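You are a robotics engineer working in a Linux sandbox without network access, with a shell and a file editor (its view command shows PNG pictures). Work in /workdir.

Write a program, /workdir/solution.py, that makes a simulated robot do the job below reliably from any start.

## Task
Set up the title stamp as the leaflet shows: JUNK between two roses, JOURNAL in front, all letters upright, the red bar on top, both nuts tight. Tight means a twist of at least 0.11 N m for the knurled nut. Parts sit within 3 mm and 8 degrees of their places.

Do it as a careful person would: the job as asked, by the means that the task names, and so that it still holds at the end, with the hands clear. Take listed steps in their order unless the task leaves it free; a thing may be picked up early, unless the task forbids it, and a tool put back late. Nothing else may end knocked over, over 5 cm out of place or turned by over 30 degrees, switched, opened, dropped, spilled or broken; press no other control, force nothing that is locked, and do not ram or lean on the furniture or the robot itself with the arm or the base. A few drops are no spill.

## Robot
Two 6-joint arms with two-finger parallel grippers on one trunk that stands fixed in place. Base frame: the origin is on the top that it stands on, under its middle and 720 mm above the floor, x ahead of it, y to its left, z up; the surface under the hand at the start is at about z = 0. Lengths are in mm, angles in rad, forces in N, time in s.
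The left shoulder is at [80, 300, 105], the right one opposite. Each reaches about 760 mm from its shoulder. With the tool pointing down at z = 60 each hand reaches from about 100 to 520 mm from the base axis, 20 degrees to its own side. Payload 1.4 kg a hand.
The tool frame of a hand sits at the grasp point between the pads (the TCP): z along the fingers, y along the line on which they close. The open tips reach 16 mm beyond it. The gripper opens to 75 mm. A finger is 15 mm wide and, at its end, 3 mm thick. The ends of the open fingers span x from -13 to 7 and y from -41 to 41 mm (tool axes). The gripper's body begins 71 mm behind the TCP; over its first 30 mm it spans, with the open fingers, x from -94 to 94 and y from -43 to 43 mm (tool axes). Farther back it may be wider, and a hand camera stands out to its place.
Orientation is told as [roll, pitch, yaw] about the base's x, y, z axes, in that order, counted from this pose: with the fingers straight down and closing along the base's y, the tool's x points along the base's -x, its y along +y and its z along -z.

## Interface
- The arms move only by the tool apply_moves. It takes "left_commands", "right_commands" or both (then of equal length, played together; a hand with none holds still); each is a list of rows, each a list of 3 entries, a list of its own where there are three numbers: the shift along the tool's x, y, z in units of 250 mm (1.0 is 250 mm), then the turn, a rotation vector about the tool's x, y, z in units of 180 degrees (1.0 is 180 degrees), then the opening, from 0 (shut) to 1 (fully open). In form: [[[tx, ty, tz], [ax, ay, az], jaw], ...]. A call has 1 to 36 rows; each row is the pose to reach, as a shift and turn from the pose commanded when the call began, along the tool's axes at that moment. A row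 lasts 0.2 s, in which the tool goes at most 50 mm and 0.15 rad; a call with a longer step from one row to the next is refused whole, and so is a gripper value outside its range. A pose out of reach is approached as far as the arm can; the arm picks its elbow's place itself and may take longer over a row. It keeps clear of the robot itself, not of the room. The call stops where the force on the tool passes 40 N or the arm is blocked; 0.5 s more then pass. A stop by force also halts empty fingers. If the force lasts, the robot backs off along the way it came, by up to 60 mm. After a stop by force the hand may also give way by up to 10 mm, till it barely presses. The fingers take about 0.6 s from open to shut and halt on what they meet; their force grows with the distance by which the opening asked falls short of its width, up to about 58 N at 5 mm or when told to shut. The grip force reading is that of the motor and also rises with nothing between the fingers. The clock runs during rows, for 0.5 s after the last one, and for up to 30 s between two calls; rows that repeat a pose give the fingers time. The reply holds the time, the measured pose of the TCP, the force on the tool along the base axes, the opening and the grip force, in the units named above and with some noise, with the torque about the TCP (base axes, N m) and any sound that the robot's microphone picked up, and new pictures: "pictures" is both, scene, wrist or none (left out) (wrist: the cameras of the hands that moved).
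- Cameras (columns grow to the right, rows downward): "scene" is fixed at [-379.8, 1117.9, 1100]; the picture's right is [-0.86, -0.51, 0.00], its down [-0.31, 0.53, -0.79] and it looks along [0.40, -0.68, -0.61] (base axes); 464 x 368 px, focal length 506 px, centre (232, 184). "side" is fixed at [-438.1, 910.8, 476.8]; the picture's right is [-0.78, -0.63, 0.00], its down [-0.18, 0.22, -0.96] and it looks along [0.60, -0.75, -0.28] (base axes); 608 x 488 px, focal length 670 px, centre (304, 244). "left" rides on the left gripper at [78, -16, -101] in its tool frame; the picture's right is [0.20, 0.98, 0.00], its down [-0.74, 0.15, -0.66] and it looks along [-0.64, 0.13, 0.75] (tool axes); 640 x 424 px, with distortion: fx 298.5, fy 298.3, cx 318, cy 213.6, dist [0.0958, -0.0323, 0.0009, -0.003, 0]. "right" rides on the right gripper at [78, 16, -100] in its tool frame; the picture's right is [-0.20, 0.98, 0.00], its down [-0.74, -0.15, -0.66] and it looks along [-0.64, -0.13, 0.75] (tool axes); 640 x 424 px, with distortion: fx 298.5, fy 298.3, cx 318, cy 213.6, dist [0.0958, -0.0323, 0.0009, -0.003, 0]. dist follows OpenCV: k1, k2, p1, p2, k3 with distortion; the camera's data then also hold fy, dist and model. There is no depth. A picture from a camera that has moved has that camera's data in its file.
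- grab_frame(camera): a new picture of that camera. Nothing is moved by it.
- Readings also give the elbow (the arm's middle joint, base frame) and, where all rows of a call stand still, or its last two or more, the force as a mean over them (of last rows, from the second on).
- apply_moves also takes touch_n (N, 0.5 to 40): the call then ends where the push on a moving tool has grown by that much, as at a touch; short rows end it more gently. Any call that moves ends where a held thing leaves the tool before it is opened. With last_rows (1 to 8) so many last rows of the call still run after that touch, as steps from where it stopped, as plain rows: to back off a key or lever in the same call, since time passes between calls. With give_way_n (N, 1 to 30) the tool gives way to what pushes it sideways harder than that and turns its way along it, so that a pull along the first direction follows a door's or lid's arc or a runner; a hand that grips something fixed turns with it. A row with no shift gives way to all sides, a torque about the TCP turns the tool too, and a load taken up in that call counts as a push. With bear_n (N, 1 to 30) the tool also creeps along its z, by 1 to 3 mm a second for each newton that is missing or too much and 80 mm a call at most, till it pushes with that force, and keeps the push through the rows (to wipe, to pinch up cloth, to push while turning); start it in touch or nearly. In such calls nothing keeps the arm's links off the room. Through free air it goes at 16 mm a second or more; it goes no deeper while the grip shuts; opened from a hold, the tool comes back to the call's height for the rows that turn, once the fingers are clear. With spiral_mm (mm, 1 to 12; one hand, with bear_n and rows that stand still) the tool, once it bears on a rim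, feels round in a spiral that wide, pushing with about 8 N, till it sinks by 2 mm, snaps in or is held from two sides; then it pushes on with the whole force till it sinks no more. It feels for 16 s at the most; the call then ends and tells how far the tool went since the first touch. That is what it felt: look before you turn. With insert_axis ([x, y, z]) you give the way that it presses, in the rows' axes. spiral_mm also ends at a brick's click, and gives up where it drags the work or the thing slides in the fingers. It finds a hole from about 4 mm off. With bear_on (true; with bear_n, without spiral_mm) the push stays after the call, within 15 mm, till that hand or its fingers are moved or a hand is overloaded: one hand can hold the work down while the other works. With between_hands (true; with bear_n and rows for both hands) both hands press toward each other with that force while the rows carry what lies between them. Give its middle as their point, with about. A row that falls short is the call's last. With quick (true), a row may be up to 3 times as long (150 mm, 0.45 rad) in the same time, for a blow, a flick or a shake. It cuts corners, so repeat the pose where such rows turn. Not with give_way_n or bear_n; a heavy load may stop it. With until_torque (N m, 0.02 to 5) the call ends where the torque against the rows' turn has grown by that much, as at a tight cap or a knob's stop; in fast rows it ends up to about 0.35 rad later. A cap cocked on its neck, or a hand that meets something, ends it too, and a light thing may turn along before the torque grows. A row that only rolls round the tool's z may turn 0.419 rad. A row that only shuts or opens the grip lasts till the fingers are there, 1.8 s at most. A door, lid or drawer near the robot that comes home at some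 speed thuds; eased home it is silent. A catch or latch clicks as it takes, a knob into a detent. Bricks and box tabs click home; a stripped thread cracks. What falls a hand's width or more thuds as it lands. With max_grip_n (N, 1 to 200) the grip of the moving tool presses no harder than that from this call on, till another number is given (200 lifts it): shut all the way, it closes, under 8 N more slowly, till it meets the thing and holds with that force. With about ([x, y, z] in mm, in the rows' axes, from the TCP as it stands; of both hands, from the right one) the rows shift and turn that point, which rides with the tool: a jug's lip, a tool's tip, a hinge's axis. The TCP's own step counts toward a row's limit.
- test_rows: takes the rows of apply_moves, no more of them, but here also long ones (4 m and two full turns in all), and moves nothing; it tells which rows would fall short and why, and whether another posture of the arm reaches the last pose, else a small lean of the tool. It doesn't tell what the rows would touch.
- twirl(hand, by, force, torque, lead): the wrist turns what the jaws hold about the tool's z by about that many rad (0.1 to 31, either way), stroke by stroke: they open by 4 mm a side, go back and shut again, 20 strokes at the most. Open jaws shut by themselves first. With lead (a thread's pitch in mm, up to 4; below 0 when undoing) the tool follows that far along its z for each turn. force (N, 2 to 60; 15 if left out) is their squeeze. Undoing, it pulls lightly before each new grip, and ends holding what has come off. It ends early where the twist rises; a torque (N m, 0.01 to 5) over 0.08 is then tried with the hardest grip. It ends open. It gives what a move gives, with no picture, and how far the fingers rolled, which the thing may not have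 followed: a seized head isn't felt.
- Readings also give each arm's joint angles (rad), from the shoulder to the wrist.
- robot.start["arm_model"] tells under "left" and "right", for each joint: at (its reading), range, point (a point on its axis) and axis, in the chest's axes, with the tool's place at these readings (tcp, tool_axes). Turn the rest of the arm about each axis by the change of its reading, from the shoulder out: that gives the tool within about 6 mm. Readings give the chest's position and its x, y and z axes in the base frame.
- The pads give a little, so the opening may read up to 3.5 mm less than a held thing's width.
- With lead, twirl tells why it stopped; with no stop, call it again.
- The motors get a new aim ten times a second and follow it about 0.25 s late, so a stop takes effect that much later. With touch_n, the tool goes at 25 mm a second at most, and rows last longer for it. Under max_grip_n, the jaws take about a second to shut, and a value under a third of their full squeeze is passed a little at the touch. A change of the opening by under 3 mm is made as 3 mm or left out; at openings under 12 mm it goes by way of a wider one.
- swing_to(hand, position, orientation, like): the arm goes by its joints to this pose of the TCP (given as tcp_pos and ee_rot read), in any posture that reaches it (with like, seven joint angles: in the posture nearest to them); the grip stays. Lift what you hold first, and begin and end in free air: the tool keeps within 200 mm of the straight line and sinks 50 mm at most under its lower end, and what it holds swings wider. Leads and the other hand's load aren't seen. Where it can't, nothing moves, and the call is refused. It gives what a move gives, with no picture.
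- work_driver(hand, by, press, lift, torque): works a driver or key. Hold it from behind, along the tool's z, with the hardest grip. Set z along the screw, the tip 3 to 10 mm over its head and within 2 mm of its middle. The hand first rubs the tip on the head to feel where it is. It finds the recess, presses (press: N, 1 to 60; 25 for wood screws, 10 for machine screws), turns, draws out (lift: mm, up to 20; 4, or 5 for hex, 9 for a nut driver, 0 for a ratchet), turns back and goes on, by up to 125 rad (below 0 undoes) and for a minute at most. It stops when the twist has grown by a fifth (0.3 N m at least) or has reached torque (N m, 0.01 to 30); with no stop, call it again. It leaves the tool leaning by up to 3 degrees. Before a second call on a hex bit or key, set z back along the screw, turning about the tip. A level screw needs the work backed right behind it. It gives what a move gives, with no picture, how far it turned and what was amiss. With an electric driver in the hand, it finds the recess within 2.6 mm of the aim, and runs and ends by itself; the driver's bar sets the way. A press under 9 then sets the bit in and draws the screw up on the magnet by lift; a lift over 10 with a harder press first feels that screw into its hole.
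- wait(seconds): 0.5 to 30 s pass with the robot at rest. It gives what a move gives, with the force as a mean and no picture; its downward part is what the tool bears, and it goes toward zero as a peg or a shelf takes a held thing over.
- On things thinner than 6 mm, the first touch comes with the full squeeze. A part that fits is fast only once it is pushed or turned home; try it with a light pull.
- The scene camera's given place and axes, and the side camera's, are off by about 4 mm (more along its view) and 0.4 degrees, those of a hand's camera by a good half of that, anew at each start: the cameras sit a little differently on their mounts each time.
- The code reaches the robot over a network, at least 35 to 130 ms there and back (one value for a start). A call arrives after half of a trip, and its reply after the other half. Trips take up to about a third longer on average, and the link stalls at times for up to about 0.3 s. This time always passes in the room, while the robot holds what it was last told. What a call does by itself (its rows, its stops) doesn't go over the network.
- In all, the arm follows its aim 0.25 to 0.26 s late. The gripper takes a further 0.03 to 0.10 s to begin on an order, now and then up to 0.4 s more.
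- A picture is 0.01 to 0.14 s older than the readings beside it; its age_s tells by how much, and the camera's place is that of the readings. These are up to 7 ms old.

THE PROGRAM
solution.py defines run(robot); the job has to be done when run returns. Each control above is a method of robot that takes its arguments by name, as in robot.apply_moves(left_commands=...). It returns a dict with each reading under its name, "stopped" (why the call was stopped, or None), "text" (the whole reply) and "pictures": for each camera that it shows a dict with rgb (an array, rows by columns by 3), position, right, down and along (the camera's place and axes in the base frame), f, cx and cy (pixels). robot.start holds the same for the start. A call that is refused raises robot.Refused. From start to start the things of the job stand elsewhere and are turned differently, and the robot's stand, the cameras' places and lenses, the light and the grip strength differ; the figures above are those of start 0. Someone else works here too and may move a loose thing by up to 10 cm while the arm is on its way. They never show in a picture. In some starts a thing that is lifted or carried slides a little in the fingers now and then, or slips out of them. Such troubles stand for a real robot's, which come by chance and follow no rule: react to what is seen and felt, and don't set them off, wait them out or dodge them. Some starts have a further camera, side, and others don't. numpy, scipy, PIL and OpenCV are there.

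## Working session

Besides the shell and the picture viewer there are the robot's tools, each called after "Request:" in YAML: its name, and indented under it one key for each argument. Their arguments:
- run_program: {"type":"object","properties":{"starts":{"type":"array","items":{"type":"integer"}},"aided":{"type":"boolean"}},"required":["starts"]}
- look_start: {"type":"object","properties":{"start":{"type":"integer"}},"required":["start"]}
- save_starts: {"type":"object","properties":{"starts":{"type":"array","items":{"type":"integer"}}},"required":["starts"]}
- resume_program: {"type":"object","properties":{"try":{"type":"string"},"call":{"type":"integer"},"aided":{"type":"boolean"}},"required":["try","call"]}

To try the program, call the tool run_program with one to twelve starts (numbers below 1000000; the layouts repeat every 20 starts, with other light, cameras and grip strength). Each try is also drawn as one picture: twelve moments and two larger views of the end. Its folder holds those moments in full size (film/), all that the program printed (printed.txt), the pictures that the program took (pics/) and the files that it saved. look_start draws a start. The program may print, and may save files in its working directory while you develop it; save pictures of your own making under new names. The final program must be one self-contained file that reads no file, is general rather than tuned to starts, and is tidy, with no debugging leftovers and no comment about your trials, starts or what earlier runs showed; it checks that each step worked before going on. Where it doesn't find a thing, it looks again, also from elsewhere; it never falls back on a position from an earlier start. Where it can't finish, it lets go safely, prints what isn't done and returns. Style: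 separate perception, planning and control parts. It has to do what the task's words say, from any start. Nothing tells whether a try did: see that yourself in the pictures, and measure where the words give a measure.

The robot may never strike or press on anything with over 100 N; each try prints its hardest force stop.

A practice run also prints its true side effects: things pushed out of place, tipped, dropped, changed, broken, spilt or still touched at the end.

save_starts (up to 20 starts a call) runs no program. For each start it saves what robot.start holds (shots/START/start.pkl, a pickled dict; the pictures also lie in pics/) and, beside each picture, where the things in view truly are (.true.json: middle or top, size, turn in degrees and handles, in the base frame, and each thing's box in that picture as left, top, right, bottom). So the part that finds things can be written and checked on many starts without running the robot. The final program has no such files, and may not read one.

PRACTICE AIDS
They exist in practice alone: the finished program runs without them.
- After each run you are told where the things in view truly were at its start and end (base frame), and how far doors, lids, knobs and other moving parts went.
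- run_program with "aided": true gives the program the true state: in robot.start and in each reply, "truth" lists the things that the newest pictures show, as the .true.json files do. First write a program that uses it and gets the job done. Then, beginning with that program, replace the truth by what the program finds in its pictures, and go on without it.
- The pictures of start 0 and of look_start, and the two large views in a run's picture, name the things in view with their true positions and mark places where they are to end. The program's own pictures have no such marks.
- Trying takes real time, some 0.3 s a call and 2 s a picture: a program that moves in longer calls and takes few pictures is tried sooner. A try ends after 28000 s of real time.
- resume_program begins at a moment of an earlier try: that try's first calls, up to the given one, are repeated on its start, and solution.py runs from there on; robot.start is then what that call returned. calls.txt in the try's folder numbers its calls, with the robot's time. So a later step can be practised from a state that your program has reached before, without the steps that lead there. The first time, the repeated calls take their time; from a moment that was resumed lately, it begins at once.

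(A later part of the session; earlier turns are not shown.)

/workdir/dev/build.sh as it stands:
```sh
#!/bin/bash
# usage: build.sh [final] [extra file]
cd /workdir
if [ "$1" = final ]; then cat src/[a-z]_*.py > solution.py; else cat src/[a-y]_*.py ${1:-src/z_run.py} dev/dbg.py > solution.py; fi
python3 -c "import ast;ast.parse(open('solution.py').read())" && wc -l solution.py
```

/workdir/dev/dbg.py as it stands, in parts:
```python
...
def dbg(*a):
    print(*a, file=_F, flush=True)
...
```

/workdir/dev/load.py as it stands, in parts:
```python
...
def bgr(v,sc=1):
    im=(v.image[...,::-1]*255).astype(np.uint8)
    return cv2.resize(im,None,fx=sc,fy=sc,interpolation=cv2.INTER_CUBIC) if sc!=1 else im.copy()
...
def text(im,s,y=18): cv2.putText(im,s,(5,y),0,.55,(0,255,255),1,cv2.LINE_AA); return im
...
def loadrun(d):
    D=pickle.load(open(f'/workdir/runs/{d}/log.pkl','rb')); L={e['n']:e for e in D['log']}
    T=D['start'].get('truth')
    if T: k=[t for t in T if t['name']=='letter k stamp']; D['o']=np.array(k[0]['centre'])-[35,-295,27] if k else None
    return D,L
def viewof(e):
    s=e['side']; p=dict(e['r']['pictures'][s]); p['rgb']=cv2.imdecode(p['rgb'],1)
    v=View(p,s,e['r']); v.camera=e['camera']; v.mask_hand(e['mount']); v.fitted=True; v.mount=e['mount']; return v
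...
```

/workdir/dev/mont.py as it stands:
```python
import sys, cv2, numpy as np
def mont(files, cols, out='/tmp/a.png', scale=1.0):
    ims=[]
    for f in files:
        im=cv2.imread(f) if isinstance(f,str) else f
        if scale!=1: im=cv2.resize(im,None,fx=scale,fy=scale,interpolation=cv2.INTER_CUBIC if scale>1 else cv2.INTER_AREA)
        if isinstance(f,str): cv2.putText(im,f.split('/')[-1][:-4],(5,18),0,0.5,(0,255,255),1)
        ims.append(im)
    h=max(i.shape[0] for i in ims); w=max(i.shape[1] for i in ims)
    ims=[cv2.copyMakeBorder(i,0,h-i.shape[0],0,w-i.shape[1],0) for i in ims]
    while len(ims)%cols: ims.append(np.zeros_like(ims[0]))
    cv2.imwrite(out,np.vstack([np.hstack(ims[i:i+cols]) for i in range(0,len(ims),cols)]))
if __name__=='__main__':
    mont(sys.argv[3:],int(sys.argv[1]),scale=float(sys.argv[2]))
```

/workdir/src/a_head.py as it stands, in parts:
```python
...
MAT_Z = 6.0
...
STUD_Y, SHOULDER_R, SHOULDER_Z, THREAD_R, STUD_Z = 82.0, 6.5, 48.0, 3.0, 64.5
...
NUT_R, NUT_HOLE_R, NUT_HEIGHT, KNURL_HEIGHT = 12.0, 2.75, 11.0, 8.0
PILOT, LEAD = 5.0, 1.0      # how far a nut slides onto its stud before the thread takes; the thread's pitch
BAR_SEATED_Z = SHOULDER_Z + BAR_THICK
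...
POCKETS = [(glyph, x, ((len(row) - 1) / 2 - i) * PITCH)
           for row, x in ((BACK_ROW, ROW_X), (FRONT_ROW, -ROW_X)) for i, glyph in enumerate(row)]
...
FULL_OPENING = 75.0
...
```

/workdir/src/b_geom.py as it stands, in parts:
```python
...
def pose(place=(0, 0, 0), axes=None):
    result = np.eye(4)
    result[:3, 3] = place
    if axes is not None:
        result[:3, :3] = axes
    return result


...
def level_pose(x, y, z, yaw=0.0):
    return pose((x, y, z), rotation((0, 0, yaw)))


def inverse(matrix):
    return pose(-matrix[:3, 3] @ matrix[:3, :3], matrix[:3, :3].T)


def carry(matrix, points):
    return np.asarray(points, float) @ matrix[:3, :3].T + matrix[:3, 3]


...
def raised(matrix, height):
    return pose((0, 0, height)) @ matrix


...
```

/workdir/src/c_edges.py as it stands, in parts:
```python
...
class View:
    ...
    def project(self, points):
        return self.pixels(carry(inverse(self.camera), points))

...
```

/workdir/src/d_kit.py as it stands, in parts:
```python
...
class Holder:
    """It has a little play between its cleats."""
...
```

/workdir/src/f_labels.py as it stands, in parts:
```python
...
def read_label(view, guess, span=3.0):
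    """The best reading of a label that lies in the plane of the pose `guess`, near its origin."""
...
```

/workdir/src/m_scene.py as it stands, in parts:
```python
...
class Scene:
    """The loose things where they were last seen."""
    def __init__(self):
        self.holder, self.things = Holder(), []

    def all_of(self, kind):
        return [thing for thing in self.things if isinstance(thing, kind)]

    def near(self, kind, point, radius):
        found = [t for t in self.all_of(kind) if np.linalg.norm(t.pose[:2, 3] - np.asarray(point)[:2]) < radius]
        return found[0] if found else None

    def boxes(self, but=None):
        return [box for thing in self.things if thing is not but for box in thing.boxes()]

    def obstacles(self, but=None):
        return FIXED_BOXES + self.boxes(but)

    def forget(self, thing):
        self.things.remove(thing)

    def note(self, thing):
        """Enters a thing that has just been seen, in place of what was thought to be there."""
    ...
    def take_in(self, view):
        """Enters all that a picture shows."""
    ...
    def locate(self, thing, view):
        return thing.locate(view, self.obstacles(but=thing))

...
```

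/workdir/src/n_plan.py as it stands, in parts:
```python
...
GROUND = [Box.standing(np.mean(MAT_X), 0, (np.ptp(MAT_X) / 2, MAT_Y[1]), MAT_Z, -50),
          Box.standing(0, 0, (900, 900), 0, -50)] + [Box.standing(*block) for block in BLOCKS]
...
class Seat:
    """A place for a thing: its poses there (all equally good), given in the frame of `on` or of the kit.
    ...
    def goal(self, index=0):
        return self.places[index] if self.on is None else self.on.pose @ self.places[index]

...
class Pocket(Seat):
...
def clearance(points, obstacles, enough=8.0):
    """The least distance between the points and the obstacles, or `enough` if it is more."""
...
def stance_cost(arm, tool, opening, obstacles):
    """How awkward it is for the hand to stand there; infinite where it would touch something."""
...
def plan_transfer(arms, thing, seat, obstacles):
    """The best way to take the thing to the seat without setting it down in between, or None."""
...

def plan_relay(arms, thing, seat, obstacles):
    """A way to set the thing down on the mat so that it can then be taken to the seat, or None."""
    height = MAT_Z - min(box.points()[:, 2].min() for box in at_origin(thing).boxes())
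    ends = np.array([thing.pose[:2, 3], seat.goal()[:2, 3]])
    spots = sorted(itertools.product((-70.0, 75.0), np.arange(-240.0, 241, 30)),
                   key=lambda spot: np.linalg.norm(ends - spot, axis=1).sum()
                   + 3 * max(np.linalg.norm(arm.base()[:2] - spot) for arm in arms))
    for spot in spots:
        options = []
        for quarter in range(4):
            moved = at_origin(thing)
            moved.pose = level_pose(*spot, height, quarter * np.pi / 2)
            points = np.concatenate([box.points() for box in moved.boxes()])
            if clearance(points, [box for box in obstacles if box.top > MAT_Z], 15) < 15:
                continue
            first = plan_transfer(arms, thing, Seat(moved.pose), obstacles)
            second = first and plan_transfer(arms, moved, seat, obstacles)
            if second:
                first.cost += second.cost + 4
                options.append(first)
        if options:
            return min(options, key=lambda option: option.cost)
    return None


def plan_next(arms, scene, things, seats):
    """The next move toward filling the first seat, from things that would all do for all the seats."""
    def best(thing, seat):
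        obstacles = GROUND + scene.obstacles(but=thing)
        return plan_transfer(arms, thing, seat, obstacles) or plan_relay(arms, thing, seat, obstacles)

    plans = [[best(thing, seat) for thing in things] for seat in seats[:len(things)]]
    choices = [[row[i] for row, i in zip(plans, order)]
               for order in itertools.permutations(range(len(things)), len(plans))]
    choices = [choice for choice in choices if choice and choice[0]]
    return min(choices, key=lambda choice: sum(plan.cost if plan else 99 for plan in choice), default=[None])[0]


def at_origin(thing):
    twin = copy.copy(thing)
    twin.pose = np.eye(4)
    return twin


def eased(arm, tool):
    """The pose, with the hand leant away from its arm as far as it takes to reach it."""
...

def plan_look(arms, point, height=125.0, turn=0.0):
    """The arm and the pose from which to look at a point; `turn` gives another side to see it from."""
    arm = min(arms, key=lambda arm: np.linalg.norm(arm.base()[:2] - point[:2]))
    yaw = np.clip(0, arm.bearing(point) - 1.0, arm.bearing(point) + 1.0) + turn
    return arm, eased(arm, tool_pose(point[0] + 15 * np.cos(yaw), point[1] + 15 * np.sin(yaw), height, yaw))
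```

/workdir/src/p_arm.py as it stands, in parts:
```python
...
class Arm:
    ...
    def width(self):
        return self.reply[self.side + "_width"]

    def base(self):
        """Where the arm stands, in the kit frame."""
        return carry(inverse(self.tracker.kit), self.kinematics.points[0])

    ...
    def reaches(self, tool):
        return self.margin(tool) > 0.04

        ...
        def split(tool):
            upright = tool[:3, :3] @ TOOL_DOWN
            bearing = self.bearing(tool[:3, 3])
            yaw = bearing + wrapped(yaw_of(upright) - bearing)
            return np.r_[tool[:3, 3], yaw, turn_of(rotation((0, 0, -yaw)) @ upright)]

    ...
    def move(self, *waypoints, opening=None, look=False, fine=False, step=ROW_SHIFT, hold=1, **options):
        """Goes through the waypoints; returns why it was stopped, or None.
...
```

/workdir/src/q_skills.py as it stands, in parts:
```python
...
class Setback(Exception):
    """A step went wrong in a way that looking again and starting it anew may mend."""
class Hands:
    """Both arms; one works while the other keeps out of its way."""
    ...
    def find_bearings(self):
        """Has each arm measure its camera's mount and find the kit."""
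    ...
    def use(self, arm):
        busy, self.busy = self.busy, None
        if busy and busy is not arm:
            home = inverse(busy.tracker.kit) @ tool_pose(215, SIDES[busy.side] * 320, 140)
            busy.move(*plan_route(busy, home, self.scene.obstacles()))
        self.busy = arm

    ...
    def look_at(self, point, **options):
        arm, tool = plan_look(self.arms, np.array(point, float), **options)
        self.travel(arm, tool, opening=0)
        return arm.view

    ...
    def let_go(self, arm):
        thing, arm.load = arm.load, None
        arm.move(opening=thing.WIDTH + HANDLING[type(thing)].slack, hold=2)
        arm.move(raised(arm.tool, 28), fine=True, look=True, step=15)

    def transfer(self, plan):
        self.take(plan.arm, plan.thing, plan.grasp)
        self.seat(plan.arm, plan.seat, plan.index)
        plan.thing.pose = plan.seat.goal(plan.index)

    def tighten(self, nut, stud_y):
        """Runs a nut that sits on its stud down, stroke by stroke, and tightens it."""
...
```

View /tmp/a.png

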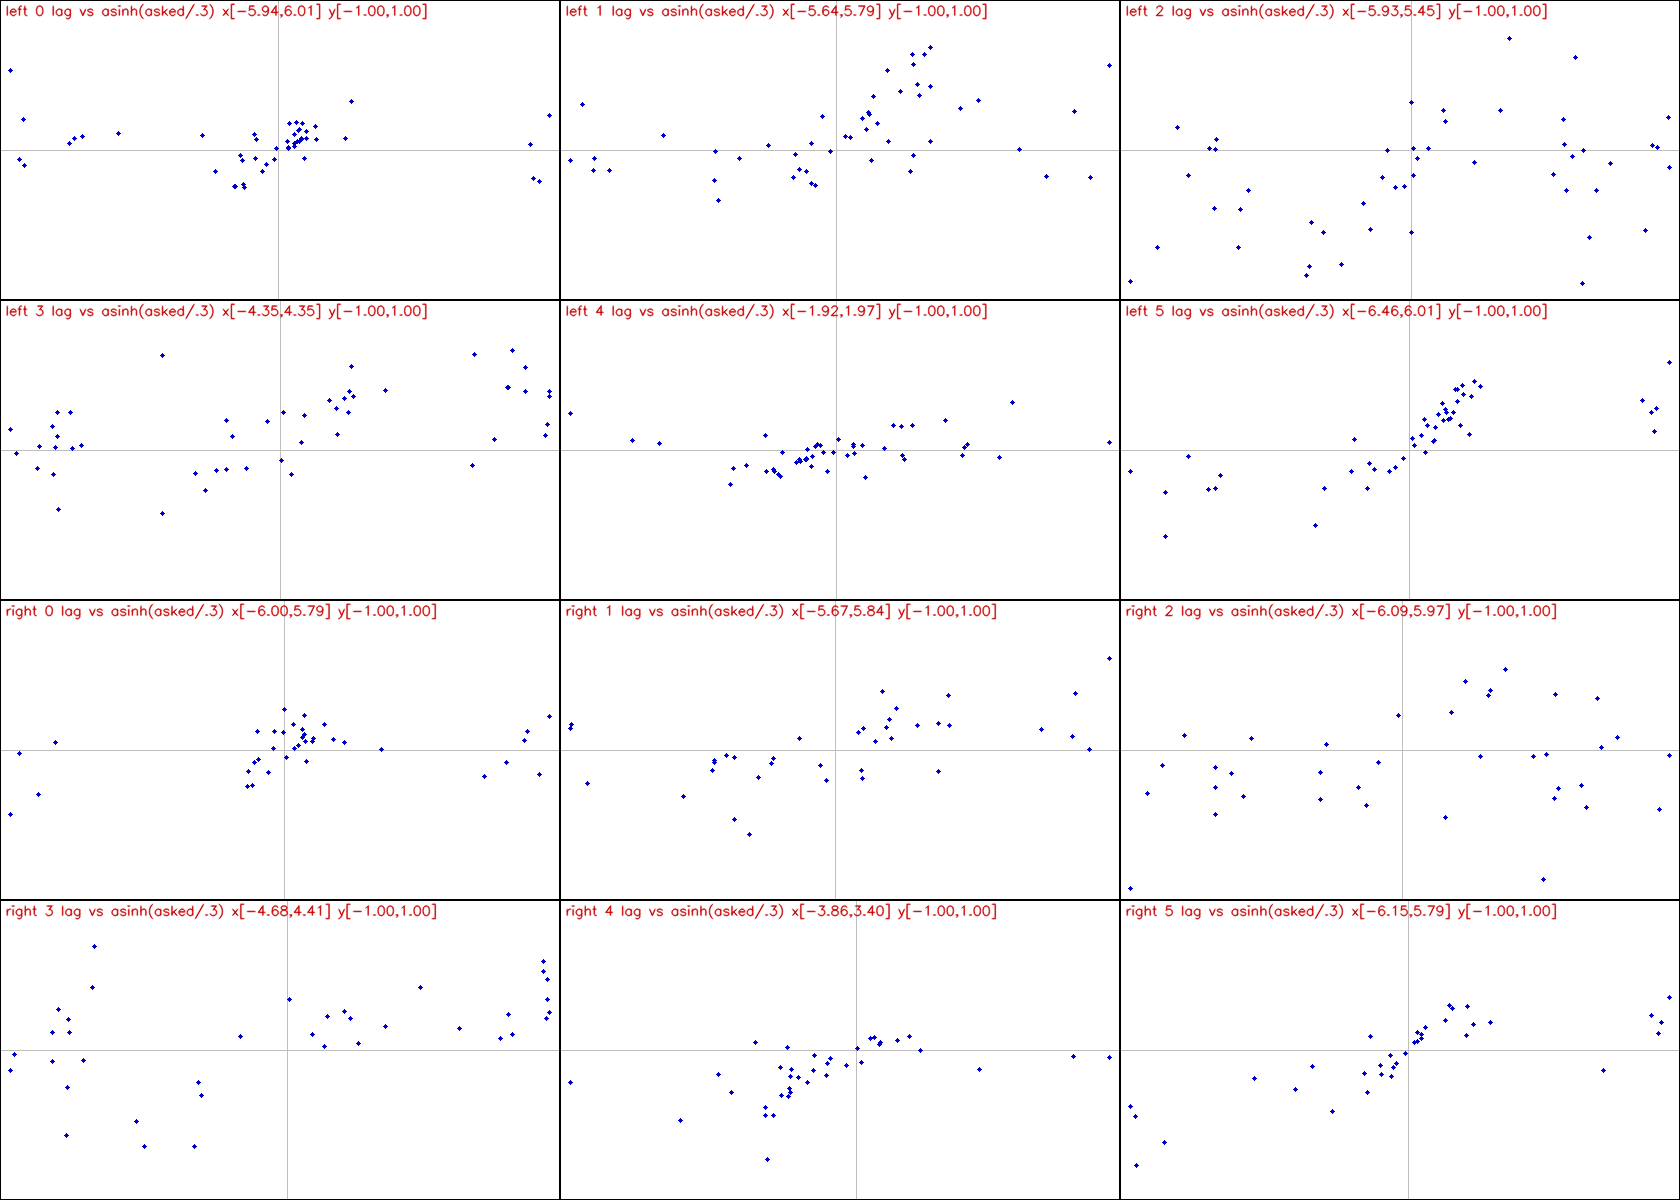

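```bash
cd /workdir && python3 - <<'E'
def sub(path, old, new, n=1):
    s=open(path).read(); assert s.count(old)>=1, (path, old); open(path,'w').write(s.replace(old,new) if n==0 else s.replace(old,new,n))
sub('src/b_geom.py','''    return pose(-matrix[:3, 3] @ matrix[:3, :3], matrix[:3, :3].T)
''','''    return np.linalg.inv(matrix)
''')
sub('src/q_skills.py','''    def transfer(self, plan):''','''    def stand_by(self):
        """After a setback: sets down what is held, and brings the hand up."""
        arm = self.busy
        if arm is None or not arm.locked:
            return
        if arm.load is None:
            arm.move(opening=min(max(arm.width() + 8, arm.opening), FULL_OPENING), hold=2)
            arm.move(eased(arm, raised(arm.tool, max(0, 100 - arm.tool[2, 3]))), look=True, step=20)
            return
        try:
            seat = plan_set_down(arm, GROUND + self.scene.obstacles(but=arm.load))
            if seat:
                self.seat(arm, seat, 0)
        except Setback:
            pass
        if arm.load:
            self.let_go(arm)

    def transfer(self, plan):''')
n='src/n_plan.py'
s=open(n).read()
a=s.index('def plan_relay'); b=s.index('def plan_next')
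s=s[:a]+'''def free_places(thing, obstacles, cost):
    """Lists of poses in which the thing can stand on the mat, spot by spot in the order of their cost."""
    points = np.concatenate([box.points() for box in at_origin(thing).boxes()])
    others = [box for box in obstacles if box.top > MAT_Z]
    for spot in sorted(map(np.array, itertools.product((-70.0, 75.0), np.arange(-240.0, 241, 30))), key=cost):
        places = [level_pose(*spot, MAT_Z - points[:, 2].min(), quarter * np.pi / 2) for quarter in range(4)]
        yield [place for place in places if clearance(carry(place, points), others, 15) >= 15]


def plan_relay(arms, thing, seat, obstacles):
    """A way to set the thing down on the mat so that it can then be taken to the seat, or None."""
    def cost(spot):
        way = np.linalg.norm(thing.pose[:2, 3] - spot) + np.linalg.norm(seat.goal()[:2, 3] - spot)
        return way + 3 * max(np.linalg.norm(arm.base()[:2] - spot) for arm in arms)

    moved = copy.copy(thing)
    for places in itertools.islice(filter(None, free_places(thing, obstacles, cost)), 8):
        options = []
        for moved.pose in places:
            first = plan_transfer(arms, thing, Seat(moved.pose), obstacles)
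            second = first and plan_transfer(arms, moved, seat, obstacles)
            if second:
                first.cost += second.cost + 4
                options.append(first)
        if options:
            return min(options, key=lambda option: option.cost)
    return None


def plan_set_down(arm, obstacles):
    """A free place nearby for what the hand holds, or None."""
    for places in free_places(arm.load, obstacles, lambda spot: np.linalg.norm(spot - arm.tool[:2, 3])):
        for place in places:
            tool = place @ inverse(arm.grip)
            if stance_cost(arm, tool, arm.load.WIDTH + 12, obstacles) < 6 and arm.reaches(raised(tool, 10)):
                return Seat(place)
    return None


'''+s[b:]
s=s.replace('height=125.0','height=130.0').replace('point[0] + 15 * np.cos(yaw), point[1] + 15 * np.sin(yaw)','point[0] + 10 * np.cos(yaw), point[1] + 10 * np.sin(yaw)')
open(n,'w').write(s)
sub('src/m_scene.py','''        self.holder, self.things = Holder(), []
''','''        self.holder, self.things = Holder(), []
        self.lost_at = np.zeros(2)      # where a thing was last missed
''')
sub('src/m_scene.py','''        self.things.remove(thing)
''','''        self.things.remove(thing)
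        self.lost_at = thing.pose[:2, 3]
''')
E
cat > src/z_run.py <<'E'
# ======================================================================================
# The job
# ======================================================================================

class Job:
    SURVEY = [(-15, 225), (90, 130), (90, 0), (90, -130), (-15, -225)]
    SEARCH = list(itertools.product((-70, 20, 110), (-330, -220, -110, 0, 110, 220, 330)))
    TRIES = 5

    def __init__(self, robot):
        self.scene = Scene()
        self.hands = Hands(robot, self.scene)
        self.pockets = [Pocket(*pocket, self.scene.holder) for pocket in POCKETS]
        self.undone = []

    def search(self, wanted):
        """Looks round until wanted() gives some things, and returns them."""
        for point in sorted(self.SEARCH, key=lambda point: np.linalg.norm(self.scene.lost_at - point)):
            if wanted():
                break
            self.scene.take_in(self.hands.look_at(point))
        if not wanted():
            raise Lost("not found")
        return wanted()

    def in_pocket(self, pocket):
        return self.scene.near(Stamp, pocket.goal()[:3, 3], 5)

    def carry_to(self, things, seats):
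        for _ in range(3):
            plan = plan_next(self.hands.arms, self.scene, things, seats)
            if plan is None:
                raise Lost("no way")
            self.hands.transfer(plan)
            if plan.seat is seats[0]:
                return plan
            things = [plan.thing]

    def set_stamp(self, pocket):
        def wanted():
            seated = [self.in_pocket(other) for other in self.pockets]
            return [s for s in self.scene.all_of(Stamp) if s.glyph == pocket.glyph and s not in seated]

        if self.in_pocket(pocket):
            return
        later = self.pockets[self.pockets.index(pocket):]
        plan = self.carry_to(self.search(wanted), [p for p in later if p.glyph == pocket.glyph and not self.in_pocket(p)])
        if not self.scene.locate(plan.thing, plan.arm.view):
            self.scene.forget(plan.thing)
            raise Setback("not seen in its pocket")

    def set_bar(self):
        seat = Seat(pose((0, 0, BAR_SEATED_Z)), 2, STUD_Z - SHOULDER_Z, 0.5, self.scene.holder)
        self.carry_to(self.search(lambda: self.scene.all_of(Bar)), [seat])

    def set_nut(self, y):
        seat = Seat(pose((0, y, STUD_Z - PILOT + NUT_HEIGHT)), 12, PILOT, 0.4, self.scene.holder)
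        if not self.scene.near(Nut, (0, y), 4):
            nuts = self.search(lambda: [nut for nut in self.scene.all_of(Nut) if nut.pose[2, 3] < BAR_SEATED_Z])
            self.carry_to([min(nuts, key=lambda nut: abs(nut.pose[1, 3] - y))], [seat])
        self.hands.tighten(self.scene.near(Nut, (0, y), 4), y)

    def persist(self, name, step, *arguments):
        for _ in range(self.TRIES):
            try:
                return step(*arguments)
            except Lost as lost:
                reason = lost
                break
            except Setback as setback:
                reason = setback
                self.hands.stand_by()
        self.undone.append(f"{name} ({reason})")

    def do(self):
        self.hands.find_bearings()
        for point in self.SURVEY[::-1]:
            self.scene.take_in(self.hands.look_at(point))
        for pocket in self.pockets:
            self.persist(pocket.glyph, self.set_stamp, pocket)
        self.persist("bar", self.set_bar)
        for y in (STUD_Y, -STUD_Y):
            self.persist("nut", self.set_nut, y)
        self.hands.use(None)
        print("not done:", self.undone)


class Lost(Setback):
    pass


def run(robot):
    Job(robot).do()
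E
python3 /tmp/t16.py 6 | cut -c1-120 | tail -3; dev/build.sh
```

```text
  pressure bar right [110.   0.] -> [0. 0.] yaw 0 0 lean 0 cost 1.2 x -2.0 [90, 108] 0.0s
  knurled nut right [ 85. 139.] -> [ 0. 82.] yaw 60 60 lean 0 cost 2.9 x -0.0 [75, 94] 0.1s
  knurled nut right [ 105. -156.] -> [  0. -82.] yaw 0 30 lean 0 cost 1.2 x -0.0 [75, 94] 0.1s
1808 solution.py
```

Request:
run_program:
  starts: [0,1,2,3,4,6]
  aided: true

```text
start 0: the program ran to its end; ended at 831 s after 444 calls; force stops 0; side effects: none; picture: runs/013_start0/film.png
truly, at the start (base frame, mm): rose stamp middle [310.0, 325.0, 27.0], turned -90.0 degrees; letter j stamp middle [250.0, 325.0, 27.0], turned -90.0 degrees; letter u stamp middle [250.0, -265.0, 27.0], turned 0.0 degrees; letter n stamp middle [250.0, 225.0, 27.0], turned 0.0 degrees; letter k stamp middle [310.0, -265.0, 27.0], turned -90.0 degrees; rose stamp middle [250.0, -165.0, 27.0], turned -180.0 degrees; letter j stamp middle [250.0, -215.0, 27.0], turned -90.0 degrees; letter o stamp middle [250.0, 275.0, 27.0], turned -90.0 degrees; letter u stamp middle [310.0, 175.0, 27.0], turned -180.0 degrees; letter r stamp middle [310.0, -115.0, 27.0], turned -90.0 degrees; letter n stamp middle [310.0, 275.0, 27.0], turned 0.0 degrees; letter a stamp middle [250.0, 175.0, 27.0], turned -90.0 degrees; letter l stamp middle [310.0, -165.0, 27.0], turned -90.0 degrees; pressure bar middle [385.0, 30.0, 31.0], turned -90.0 degrees; knurled nut middle [380.0, 186.0, 12.0], turned -90.0 degrees; knurled nut middle [380.0, -126.0, 12.0], turned -90.0 degrees
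truly, at the end (base frame, mm): rose stamp middle [296.0, -17.0, 27.0], turned 180.0 degrees; letter j stamp middle [254.0, 87.0, 27.0], turned -90.0 degrees; letter u stamp middle [296.0, 40.0, 27.0], turned -90.0 degrees; letter n stamp middle [296.0, 21.0, 27.0], turned -90.0 degrees; letter k stamp middle [296.0, 1.0, 27.0], turned -90.0 degrees; rose stamp middle [296.0, 77.0, 27.0], turned -90.0 degrees; letter j stamp middle [296.0, 58.0, 27.0], turned -90.0 degrees; letter o stamp middle [250.0, 275.0, 27.0], turned -90.0 degrees; letter u stamp middle [310.0, 175.0, 27.0], turned 180.0 degrees; letter r stamp middle [254.0, 30.0, 27.0], turned -90.0 degrees; letter n stamp middle [254.0, 11.0, 27.0], turned -90.0 degrees; letter a stamp middle [250.0, 175.0, 27.0], turned -90.0 degrees; letter l stamp middle [254.0, -27.0, 27.0], turned -91.0 degrees; pressure bar middle [275.0, 29.0, 65.0], turned -90.0 degrees; knurled nut middle [275.0, 112.0, 59.0], turned -126.0 degrees; knurled nut middle [275.0, -52.0, 59.0], turned -59.0 degrees
not done: ['* (not found)', "O (the stamp O isn't where it was)", "U (the stamp U isn't where it was)", "A (the stamp A isn't where it was)"]

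start 1: the program ran to its end; ended at 964 s after 482 calls; force stops 0; side effects: none; picture: runs/013_start1/film.png
truly, at the start (base frame, mm): rose stamp middle [310.0, 325.0, 27.0], turned -90.0 degrees; letter j stamp middle [250.0, 325.0, 27.0], turned -90.0 degrees; letter u stamp middle [250.0, -265.0, 27.0], turned 0.0 degrees; letter n stamp middle [250.0, 225.0, 27.0], turned 0.0 degrees; letter k stamp middle [310.0, -265.0, 27.0], turned -90.0 degrees; rose stamp middle [250.0, -165.0, 27.0], turned -180.0 degrees; letter j stamp middle [250.0, -215.0, 27.0], turned -90.0 degrees; letter o stamp middle [250.0, 275.0, 27.0], turned -90.0 degrees; letter u stamp middle [310.0, 175.0, 27.0], turned -180.0 degrees; letter r stamp middle [310.0, -115.0, 27.0], turned -90.0 degrees; letter n stamp middle [310.0, 275.0, 27.0], turned 0.0 degrees; letter a stamp middle [250.0, 175.0, 27.0], turned -90.0 degrees; letter l stamp middle [310.0, -165.0, 27.0], turned -90.0 degrees; pressure bar middle [385.0, 30.0, 31.0], turned -90.0 degrees; knurled nut middle [380.0, 186.0, 12.0], turned -90.0 degrees; knurled nut middle [380.0, -126.0, 12.0], turned -90.0 degrees
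truly, at the end (base frame, mm): rose stamp middle [310.0, 325.0, 27.0], turned -90.0 degrees; letter j stamp middle [254.0, 88.0, 27.0], turned -90.0 degrees; letter u stamp middle [296.0, 40.0, 27.0], turned -90.0 degrees; letter n stamp middle [296.0, 21.0, 27.0], turned -90.0 degrees; letter k stamp middle [296.0, 2.0, 27.0], turned -90.0 degrees; rose stamp middle [296.0, 78.0, 27.0], turned -90.0 degrees; letter j stamp middle [296.0, 59.0, 27.0], turned -90.0 degrees; letter o stamp middle [250.0, 275.0, 27.0], turned -90.0 degrees; letter u stamp middle [310.0, 175.0, 27.0], turned 180.0 degrees; letter r stamp middle [254.0, 30.0, 27.0], turned -90.0 degrees; letter n stamp middle [254.0, 11.0, 27.0], turned -90.0 degrees; letter a stamp middle [250.0, 175.0, 27.0], turned -90.0 degrees; letter l stamp middle [254.0, -26.0, 27.0], turned -90.0 degrees; pressure bar middle [274.0, 32.0, 65.0], turned -91.0 degrees; knurled nut middle [274.0, -51.0, 59.0], turned -123.0 degrees; knurled nut middle [276.0, 113.0, 59.0], turned -104.0 degrees
not done: ['* (not found)', "O (the stamp O isn't where it was)", "U (the stamp U isn't where it was)", "A (the stamp A isn't where it was)"]

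start 2: the program ran to its end; ended at 1116 s after 588 calls; force stops 0; side effects: none; picture: runs/013_start2/film.png
truly, at the start (base frame, mm): rose stamp middle [310.0, 275.0, 27.0], turned -90.0 degrees; letter j stamp middle [250.0, 275.0, 27.0], turned -90.0 degrees; letter u stamp middle [250.0, -315.0, 27.0], turned 0.0 degrees; letter n stamp middle [250.0, 175.0, 27.0], turned 0.0 degrees; letter k stamp middle [310.0, -315.0, 27.0], turned -90.0 degrees; rose stamp middle [250.0, -215.0, 27.0], turned -180.0 degrees; letter j stamp middle [250.0, -265.0, 27.0], turned -90.0 degrees; letter o stamp middle [250.0, 225.0, 27.0], turned -90.0 degrees; letter u stamp middle [310.0, 125.0, 27.0], turned -180.0 degrees; letter r stamp middle [310.0, -165.0, 27.0], turned -90.0 degrees; letter n stamp middle [310.0, 225.0, 27.0], turned 0.0 degrees; letter a stamp middle [250.0, 125.0, 27.0], turned -90.0 degrees; letter l stamp middle [310.0, -215.0, 27.0], turned -90.0 degrees; pressure bar middle [385.0, -20.0, 31.0], turned -90.0 degrees; knurled nut middle [372.0, 118.0, 12.0], turned -57.0 degrees; knurled nut middle [380.0, -176.0, 12.0], turned -90.0 degrees
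truly, at the end (base frame, mm): rose stamp middle [296.0, 27.0, 27.0], turned 180.0 degrees; letter j stamp middle [254.0, 36.0, 27.0], turned -90.0 degrees; letter u stamp middle [296.0, -11.0, 27.0], turned -90.0 degrees; letter n stamp middle [296.0, -31.0, 27.0], turned -90.0 degrees; letter k stamp middle [296.0, -49.0, 27.0], turned -90.0 degrees; rose stamp middle [213.0, 37.0, 27.0], turned 169.0 degrees; letter j stamp middle [296.0, 8.0, 27.0], turned -90.0 degrees; letter o stamp middle [250.0, 225.0, 27.0], turned -90.0 degrees; letter u stamp middle [254.0, -2.0, 27.0], turned -90.0 degrees; letter r stamp middle [310.0, -165.0, 27.0], turned -90.0 degrees; letter n stamp middle [279.0, -1.0, 29.0], turned 176.0 degrees; letter a stamp middle [250.0, 125.0, 27.0], turned -90.0 degrees; letter l stamp middle [254.0, -77.0, 27.0], turned -90.0 degrees; pressure bar middle [270.0, -23.0, 74.0], turned -87.0 degrees; knurled nut middle [292.0, 57.0, 28.0], turned -79.0 degrees; knurled nut middle [275.0, -103.0, 61.0], turned 103.0 degrees
not done: ['N (not found)', "* (the rose stamp isn't where it was)", "O (the stamp O isn't where it was)", "R (the stamp R isn't where it was)", 'N (not found)', "A (the stamp A isn't where it was)", "nut (the nut isn't on its stud)"]

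start 3: the program ran to its end; ended at 758 s after 459 calls; force stops 0; side effects: none; picture: runs/013_start3/film.png
truly, at the start (base frame, mm): rose stamp middle [310.0, 225.0, 27.0], turned -90.0 degrees; letter j stamp middle [250.0, 225.0, 27.0], turned -90.0 degrees; letter u stamp middle [250.0, -365.0, 27.0], turned 0.0 degrees; letter n stamp middle [250.0, 125.0, 27.0], turned 0.0 degrees; letter k stamp middle [310.0, -365.0, 27.0], turned -90.0 degrees; rose stamp middle [250.0, -265.0, 27.0], turned -180.0 degrees; letter j stamp middle [250.0, -315.0, 27.0], turned -90.0 degrees; letter o stamp middle [250.0, 175.0, 27.0], turned -90.0 degrees; letter u stamp middle [310.0, 75.0, 27.0], turned -180.0 degrees; letter r stamp middle [310.0, -215.0, 27.0], turned -90.0 degrees; letter n stamp middle [310.0, 175.0, 27.0], turned 0.0 degrees; letter a stamp middle [250.0, 75.0, 27.0], turned -90.0 degrees; letter l stamp middle [310.0, -265.0, 27.0], turned -90.0 degrees; pressure bar middle [385.0, -70.0, 31.0], turned -90.0 degrees; knurled nut middle [380.0, 86.0, 12.0], turned -90.0 degrees; knurled nut middle [380.0, -226.0, 12.0], turned -90.0 degrees
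truly, at the end (base frame, mm): rose stamp middle [310.0, 225.0, 27.0], turned -90.0 degrees; letter j stamp middle [254.0, -14.0, 27.0], turned -90.0 degrees; letter u stamp middle [254.0, -52.0, 27.0], turned -90.0 degrees; letter n stamp middle [250.0, 125.0, 27.0], turned 0.0 degrees; letter k stamp middle [296.0, -99.0, 27.0], turned -90.0 degrees; rose stamp middle [296.0, -23.0, 27.0], turned -90.0 degrees; letter j stamp middle [296.0, -42.0, 27.0], turned -90.0 degrees; letter o stamp middle [250.0, 175.0, 27.0], turned -90.0 degrees; letter u stamp middle [296.0, -61.0, 27.0], turned -90.0 degrees; letter r stamp middle [254.0, -71.0, 27.0], turned -90.0 degrees; letter n stamp middle [254.0, -90.0, 27.0], turned -90.0 degrees; letter a stamp middle [254.0, -109.0, 27.0], turned -90.0 degrees; letter l stamp middle [254.0, -128.0, 27.0], turned -90.0 degrees; pressure bar middle [275.0, -71.0, 65.0], turned -90.0 degrees; knurled nut middle [275.0, 11.0, 59.0], turned -131.0 degrees; knurled nut middle [275.0, -153.0, 59.0], turned -112.0 degrees
not done: ["N (the stamp N isn't where it was)", "* (the rose stamp isn't where it was)", "O (the stamp O isn't where it was)"]

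start 4: the program ran to its end; ended at 747 s after 408 calls; force stops 0; side effects: none; picture: runs/013_start4/film.png
truly, at the start (base frame, mm): rose stamp middle [310.0, 275.0, 27.0], turned -90.0 degrees; letter j stamp middle [250.0, 275.0, 27.0], turned -90.0 degrees; letter u stamp middle [250.0, -315.0, 27.0], turned 0.0 degrees; letter n stamp middle [250.0, 175.0, 27.0], turned 0.0 degrees; letter k stamp middle [310.0, -315.0, 27.0], turned -90.0 degrees; rose stamp middle [250.0, -215.0, 27.0], turned -180.0 degrees; letter j stamp middle [250.0, -265.0, 27.0], turned -90.0 degrees; letter o stamp middle [250.0, 225.0, 27.0], turned -90.0 degrees; letter u stamp middle [310.0, 125.0, 27.0], turned -180.0 degrees; letter r stamp middle [310.0, -165.0, 27.0], turned -90.0 degrees; letter n stamp middle [310.0, 225.0, 27.0], turned 0.0 degrees; letter a stamp middle [250.0, 125.0, 27.0], turned -90.0 degrees; letter l stamp middle [310.0, -215.0, 27.0], turned -90.0 degrees; pressure bar middle [385.0, -20.0, 31.0], turned -90.0 degrees; knurled nut middle [383.0, 122.0, 12.0], turned 96.0 degrees; knurled nut middle [380.0, -176.0, 12.0], turned -90.0 degrees
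truly, at the end (base frame, mm): rose stamp middle [296.0, 28.0, 27.0], turned 180.0 degrees; letter j stamp middle [254.0, 37.0, 27.0], turned -90.0 degrees; letter u stamp middle [296.0, -10.0, 27.0], turned -90.0 degrees; letter n stamp middle [296.0, -29.0, 27.0], turned -90.0 degrees; letter k stamp middle [296.0, -48.0, 27.0], turned -90.0 degrees; rose stamp middle [296.0, -67.0, 27.0], turned -90.0 degrees; letter j stamp middle [296.0, 9.0, 27.0], turned -90.0 degrees; letter o stamp middle [254.0, 18.0, 27.0], turned -90.0 degrees; letter u stamp middle [206.0, 10.0, 27.0], turned -89.0 degrees; letter r stamp middle [254.0, -20.0, 27.0], turned -90.0 degrees; letter n stamp middle [254.0, -39.0, 27.0], turned -90.0 degrees; letter a stamp middle [250.0, 125.0, 27.0], turned -90.0 degrees; letter l stamp middle [254.0, -77.0, 27.0], turned -90.0 degrees; pressure bar middle [274.0, -20.0, 65.0], turned -90.0 degrees; knurled nut middle [276.0, 63.0, 59.0], turned 40.0 degrees; knurled nut middle [275.0, -101.0, 59.0], turned -16.0 degrees
not done: ["U (the stamp U isn't where it was)", "A (the stamp A isn't where it was)"]

start 6: the program ran to its end; ended at 641 s after 359 calls; force stops 0; side effects: none; picture: runs/013_start6/film.png
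truly, at the start (base frame, mm): rose stamp middle [310.0, 175.0, 27.0], turned -90.0 degrees; letter j stamp middle [250.0, 175.0, 27.0], turned -90.0 degrees; letter u stamp middle [250.0, -415.0, 27.0], turned 0.0 degrees; letter n stamp middle [250.0, 75.0, 27.0], turned 0.0 degrees; letter k stamp middle [310.0, -415.0, 27.0], turned -90.0 degrees; rose stamp middle [250.0, -315.0, 27.0], turned -180.0 degrees; letter j stamp middle [250.0, -365.0, 27.0], turned -90.0 degrees; letter o stamp middle [250.0, 125.0, 27.0], turned -90.0 degrees; letter u stamp middle [310.0, 25.0, 27.0], turned -180.0 degrees; letter r stamp middle [310.0, -265.0, 27.0], turned -90.0 degrees; letter n stamp middle [310.0, 125.0, 27.0], turned 0.0 degrees; letter a stamp middle [250.0, 25.0, 27.0], turned -90.0 degrees; letter l stamp middle [310.0, -315.0, 27.0], turned -90.0 degrees; pressure bar middle [385.0, -120.0, 31.0], turned -90.0 degrees; knurled nut middle [360.0, 19.0, 12.0], turned -15.0 degrees; knurled nut middle [380.0, -276.0, 12.0], turned -90.0 degrees
truly, at the end (base frame, mm): rose stamp middle [296.0, -73.0, 27.0], turned 180.0 degrees; letter j stamp middle [250.0, 175.0, 27.0], turned -90.0 degrees; letter u stamp middle [254.0, -101.0, 27.0], turned -90.0 degrees; letter n stamp middle [296.0, -130.0, 27.0], turned -90.0 degrees; letter k stamp middle [296.0, -149.0, 27.0], turned -90.0 degrees; rose stamp middle [296.0, -168.0, 27.0], turned -90.0 degrees; letter j stamp middle [296.0, -92.0, 27.0], turned -90.0 degrees; letter o stamp middle [254.0, -82.0, 27.0], turned -90.0 degrees; letter u stamp middle [296.0, -111.0, 27.0], turned -91.0 degrees; letter r stamp middle [254.0, -120.0, 27.0], turned -90.0 degrees; letter n stamp middle [254.0,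 -140.0, 27.0], turned -90.0 degrees; letter a stamp middle [254.0, -158.0, 27.0], turned -90.0 degrees; letter l stamp middle [254.0, -177.0, 27.0], turned -90.0 degrees; pressure bar middle [275.0, -120.0, 65.0], turned -90.0 degrees; knurled nut middle [344.0, 31.0, 17.0], turned -102.0 degrees; knurled nut middle [275.0, -203.0, 59.0], turned -69.0 degrees
not done: ["J (the stamp J isn't where it was)", "nut (the nut isn't on its stud)"]
```

```bash
cd /workdir; for s in 0 1 2 3 4 6; do echo "--- $s $(tail -1 runs/013_start$s/dbg.txt)"; grep -B1 SETBACK runs/013_start$s/dbg.txt | grep -v '^--' | paste - - | awk '{print}' | sed 's/F=\[[^]]*\]//' | cut -c1-150 | head -7; done
cat > /tmp/t18.py <<'E'
exec(open('/workdir/dev/load.py').read())
import re
ims=[]
for d in sys.argv[1:]:
    D,L=loadrun(d); lines=open(f'/workdir/runs/{d}/dbg.txt').read().split('\n'); seen=set()
    for i,l in enumerate(lines):
        m=re.match(r"SETBACK the (rose stamp|stamp \w) isn't",l)
        if m and m[1] not in seen:
            seen.add(m[1]); n=int(lines[i-1].split()[0][1:]); e=L[n]; v=viewof(e); g='*' if 'rose' in m[1] else m[1][-1]
            t=min((t for t in e['things'] if t.get('glyph')==g),key=lambda t:np.linalg.norm(t['pose'][:2,3]-e['tool'][:2,3]))
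            lab=read_label(v,t['pose'],5.0); u=v.project(t['pose'][:3,3]).astype(int)
            im=cv2.resize(bgr(v)[u[1]-50:u[1]+50,u[0]-50:u[0]+50],None,fx=3,fy=3,interpolation=cv2.INTER_CUBIC)
            ims.append(text(text(im,f'{d[-1]} #{n} {g} z{e["tool"][2,3]:.0f}'),f'{lab.glyph} {lab.score:.2f} {lab.margin:.2f}',290))
mont(ims,6)
E
python3 /tmp/t18.py 013_start{0,1,2,3,4,6}
```

```text
--- 0 END wall 937 cpu 71
#109 t=204 l PIC [ 21.2 -46.2  80. ] y=-90 [-0.1 -0.2]  w=20.4   	SETBACK not seen in its pocket
#144 t=281 l PIC [-60.1 329.2 129.7] y=0 [-0.1  0.1]  w=0.0   	SETBACK not found
#158 t=304 l touch PIC [-25.9 248.   55.4] y=-90 [ 0.  -0.2]  w=30.2   	SETBACK the stamp O isn't where it was
#163 t=317 l touch PIC [-24.6 246.2  54.6] y=-90 [ 0.1 -0. ]  w=30.0   	SETBACK the stamp O isn't where it was
#168 t=329 l touch PIC [-25.1 246.5  54.7] y=-90 [ 0.  -0.1]  w=30.0   	SETBACK the stamp O isn't where it was
#173 t=341 l touch PIC [-25.2 246.7  53.7] y=-90 [-0.2 -0.1]  w=30.1   	SETBACK the stamp O isn't where it was
#178 t=354 l touch PIC [-25.4 246.5  55.4] y=-90 [ 0.4 -0.3]  w=30.0   	SETBACK the stamp O isn't where it was
--- 1 END wall 1136 cpu 71
#124 t=256 l PIC [120.5 331.9 131.6] y=0 [ 0.1 -0.2]  w=0.0   	SETBACK not found
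#143 t=288 l touch PIC [-27.9 247.6  53.7] y=-89 [-0.3  0. ]  w=30.4   	SETBACK the stamp O isn't where it was
#148 t=301 l touch PIC [-24.2 247.   54.8] y=-90 [ 0.  -0.1]  w=30.0   	SETBACK the stamp O isn't where it was
#153 t=314 l touch PIC [-24.7 247.6  55.1] y=-90 [ 0.  -0.1]  w=30.0   	SETBACK the stamp O isn't where it was
#158 t=326 l touch PIC [-25.5 246.7  55.4] y=-89 [-0.  -0.1]  w=30.0   	SETBACK the stamp O isn't where it was
#163 t=339 l touch PIC [-25.6 247.5  55.2] y=-89 [ 0.1 -0.1]  w=30.0   	SETBACK the stamp O isn't where it was
#167 t=345 l touch PIC [ 37.2 147.2  55.1] y=-90 [ 0.4 -0.2]  w=30.0   	SETBACK the stamp U isn't where it was
--- 2 END wall 1480 cpu 110
#20 t=42 l PIC [22.7 50.4 78.6] y=-90 [0.1 0. ]  w=20.3   	SETBACK not seen in its pocket
#75 t=146 r PIC [ 5.1 45.7 76.4] y=-1 [-0.3  3.1]  w=13.3    m=[ 9.  45.7 29.9] TRUE d=[ 3.   0.3 18.1] tilt 10 vs 3	SETBACK the rose stamp won't go i
#85 t=162 l PIC [-69.5  70.3  77. ] y=-89 [-0.2 -0. ]  w=28.5   	SETBACK the rose stamp isn't where it was
#90 t=174 r PIC [-57.7  52.   76.6] y=79 [-1.  -0.3]  w=30.4   	SETBACK the rose stamp isn't where it was
#96 t=186 l touch PIC [-23.7 296.1  53.3] y=-90 [ 0.1 -0. ]  w=30.0   	SETBACK the stamp J isn't where it was
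#115 t=217 r PIC [22.1 25.2 78.4] y=91 [ 0.3 -0.2]  w=20.3   	SETBACK not seen in its pocket
#168 t=311 l PIC [21.  12.1 78.1] y=-90 [0.1 0.3]  w=20.3   	SETBACK not seen in its pocket
--- 3 END wall 924 cpu 51
#51 t=97 l PIC [-32.  200.8  75.9] y=-0 [  0.3 -15.2]  w=30.0   	SETBACK the stamp N isn't where it was
#55 t=103 l touch PIC [ 29.9 244.8  52.9] y=-0 [ -0.2 -15.9]  w=30.0   	SETBACK the stamp N isn't where it was
#60 t=112 l touch PIC [ 32.  245.9  55. ] y=-0 [ -0.1 -16. ]  w=30.0   	SETBACK the stamp N isn't where it was
#65 t=120 l touch PIC [ 29.3 245.8  52.6] y=0 [ -0.  -15.9]  w=30.0   	SETBACK the stamp N isn't where it was
#70 t=128 l touch PIC [ 28.7 244.7  53.4] y=-0 [  0.  -15.9]  w=30.0   	SETBACK the stamp N isn't where it was
#86 t=154 l PIC [ 29.1 293.7  79.6] y=-0 [ -0.3 -15.8]  w=30.0   	SETBACK the rose stamp isn't where it was
#90 t=160 l PIC [ 30.  294.1  78.3] y=-1 [ -0.2 -15.4]  w=30.0   	SETBACK the rose stamp isn't where it was
--- 4 END wall 895 cpu 45
#22 t=47 l touch PIC [-26.  296.3  53.3] y=-90 [ 0.1 -0.7]  w=30.2   	SETBACK the stamp J isn't where it was
#114 t=214 l touch PIC [-26.8 248.1  55.1] y=-90 [-0.1 -0.2]  w=30.2   	SETBACK the stamp O isn't where it was
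#142 t=265 l touch PIC [-69.1  32.7  54.6] y=-89 [-0.   0.1]  w=30.2   	SETBACK the stamp U isn't where it was
#149 t=282 l touch PIC [-69.6  33.8  55.3] y=-89 [-0.2  0.1]  w=30.2   	SETBACK the stamp U isn't where it was
#156 t=299 l touch PIC [-70.2  32.1  54.8] y=-88 [-0.3  0.4]  w=30.2   	SETBACK the stamp U isn't where it was
#163 t=316 l touch PIC [-69.3  33.5  55.1] y=-89 [-0.2  0.4]  w=30.2   	SETBACK the stamp U isn't where it was
#170 t=332 l touch PIC [-69.5  33.8  55.3] y=-89 [-0.1  0.1]  w=30.5   	SETBACK the stamp U isn't where it was
--- 6 END wall 774 cpu 41
#29 t=57 l touch PIC [-26.2 297.8  52.2] y=-87 [-0.3 -8.4]  w=30.3   	SETBACK the stamp J isn't where it was
#105 t=205 l touch PIC [-27.  299.2  53.3] y=-90 [-0.2 -0.5]  w=30.0   	SETBACK the stamp J isn't where it was
#110 t=218 l touch PIC [-26.2 299.5  54.9] y=-90 [-0.2 -0.3]  w=30.3   	SETBACK the stamp J isn't where it was
#115 t=230 l touch PIC [-25.3 298.5  55.7] y=-90 [-0.5 -0.1]  w=30.0   	SETBACK the stamp J isn't where it was
#120 t=242 l touch PIC [-26.2 299.5  54.5] y=-91 [-0.2 -0.3]  w=30.0   	SETBACK the stamp J isn't where it was
#125 t=254 l touch PIC [-24.7 299.1  55.9] y=-90 [-0.2 -0.1]  w=30.0   	SETBACK the stamp J isn't where it was
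#254 t=472 r PIC [-0.9 83.8 95.9] y=136 [ 0.4 -0.4]  w=33.7   	SETBACK the nut isn't on its stud
```

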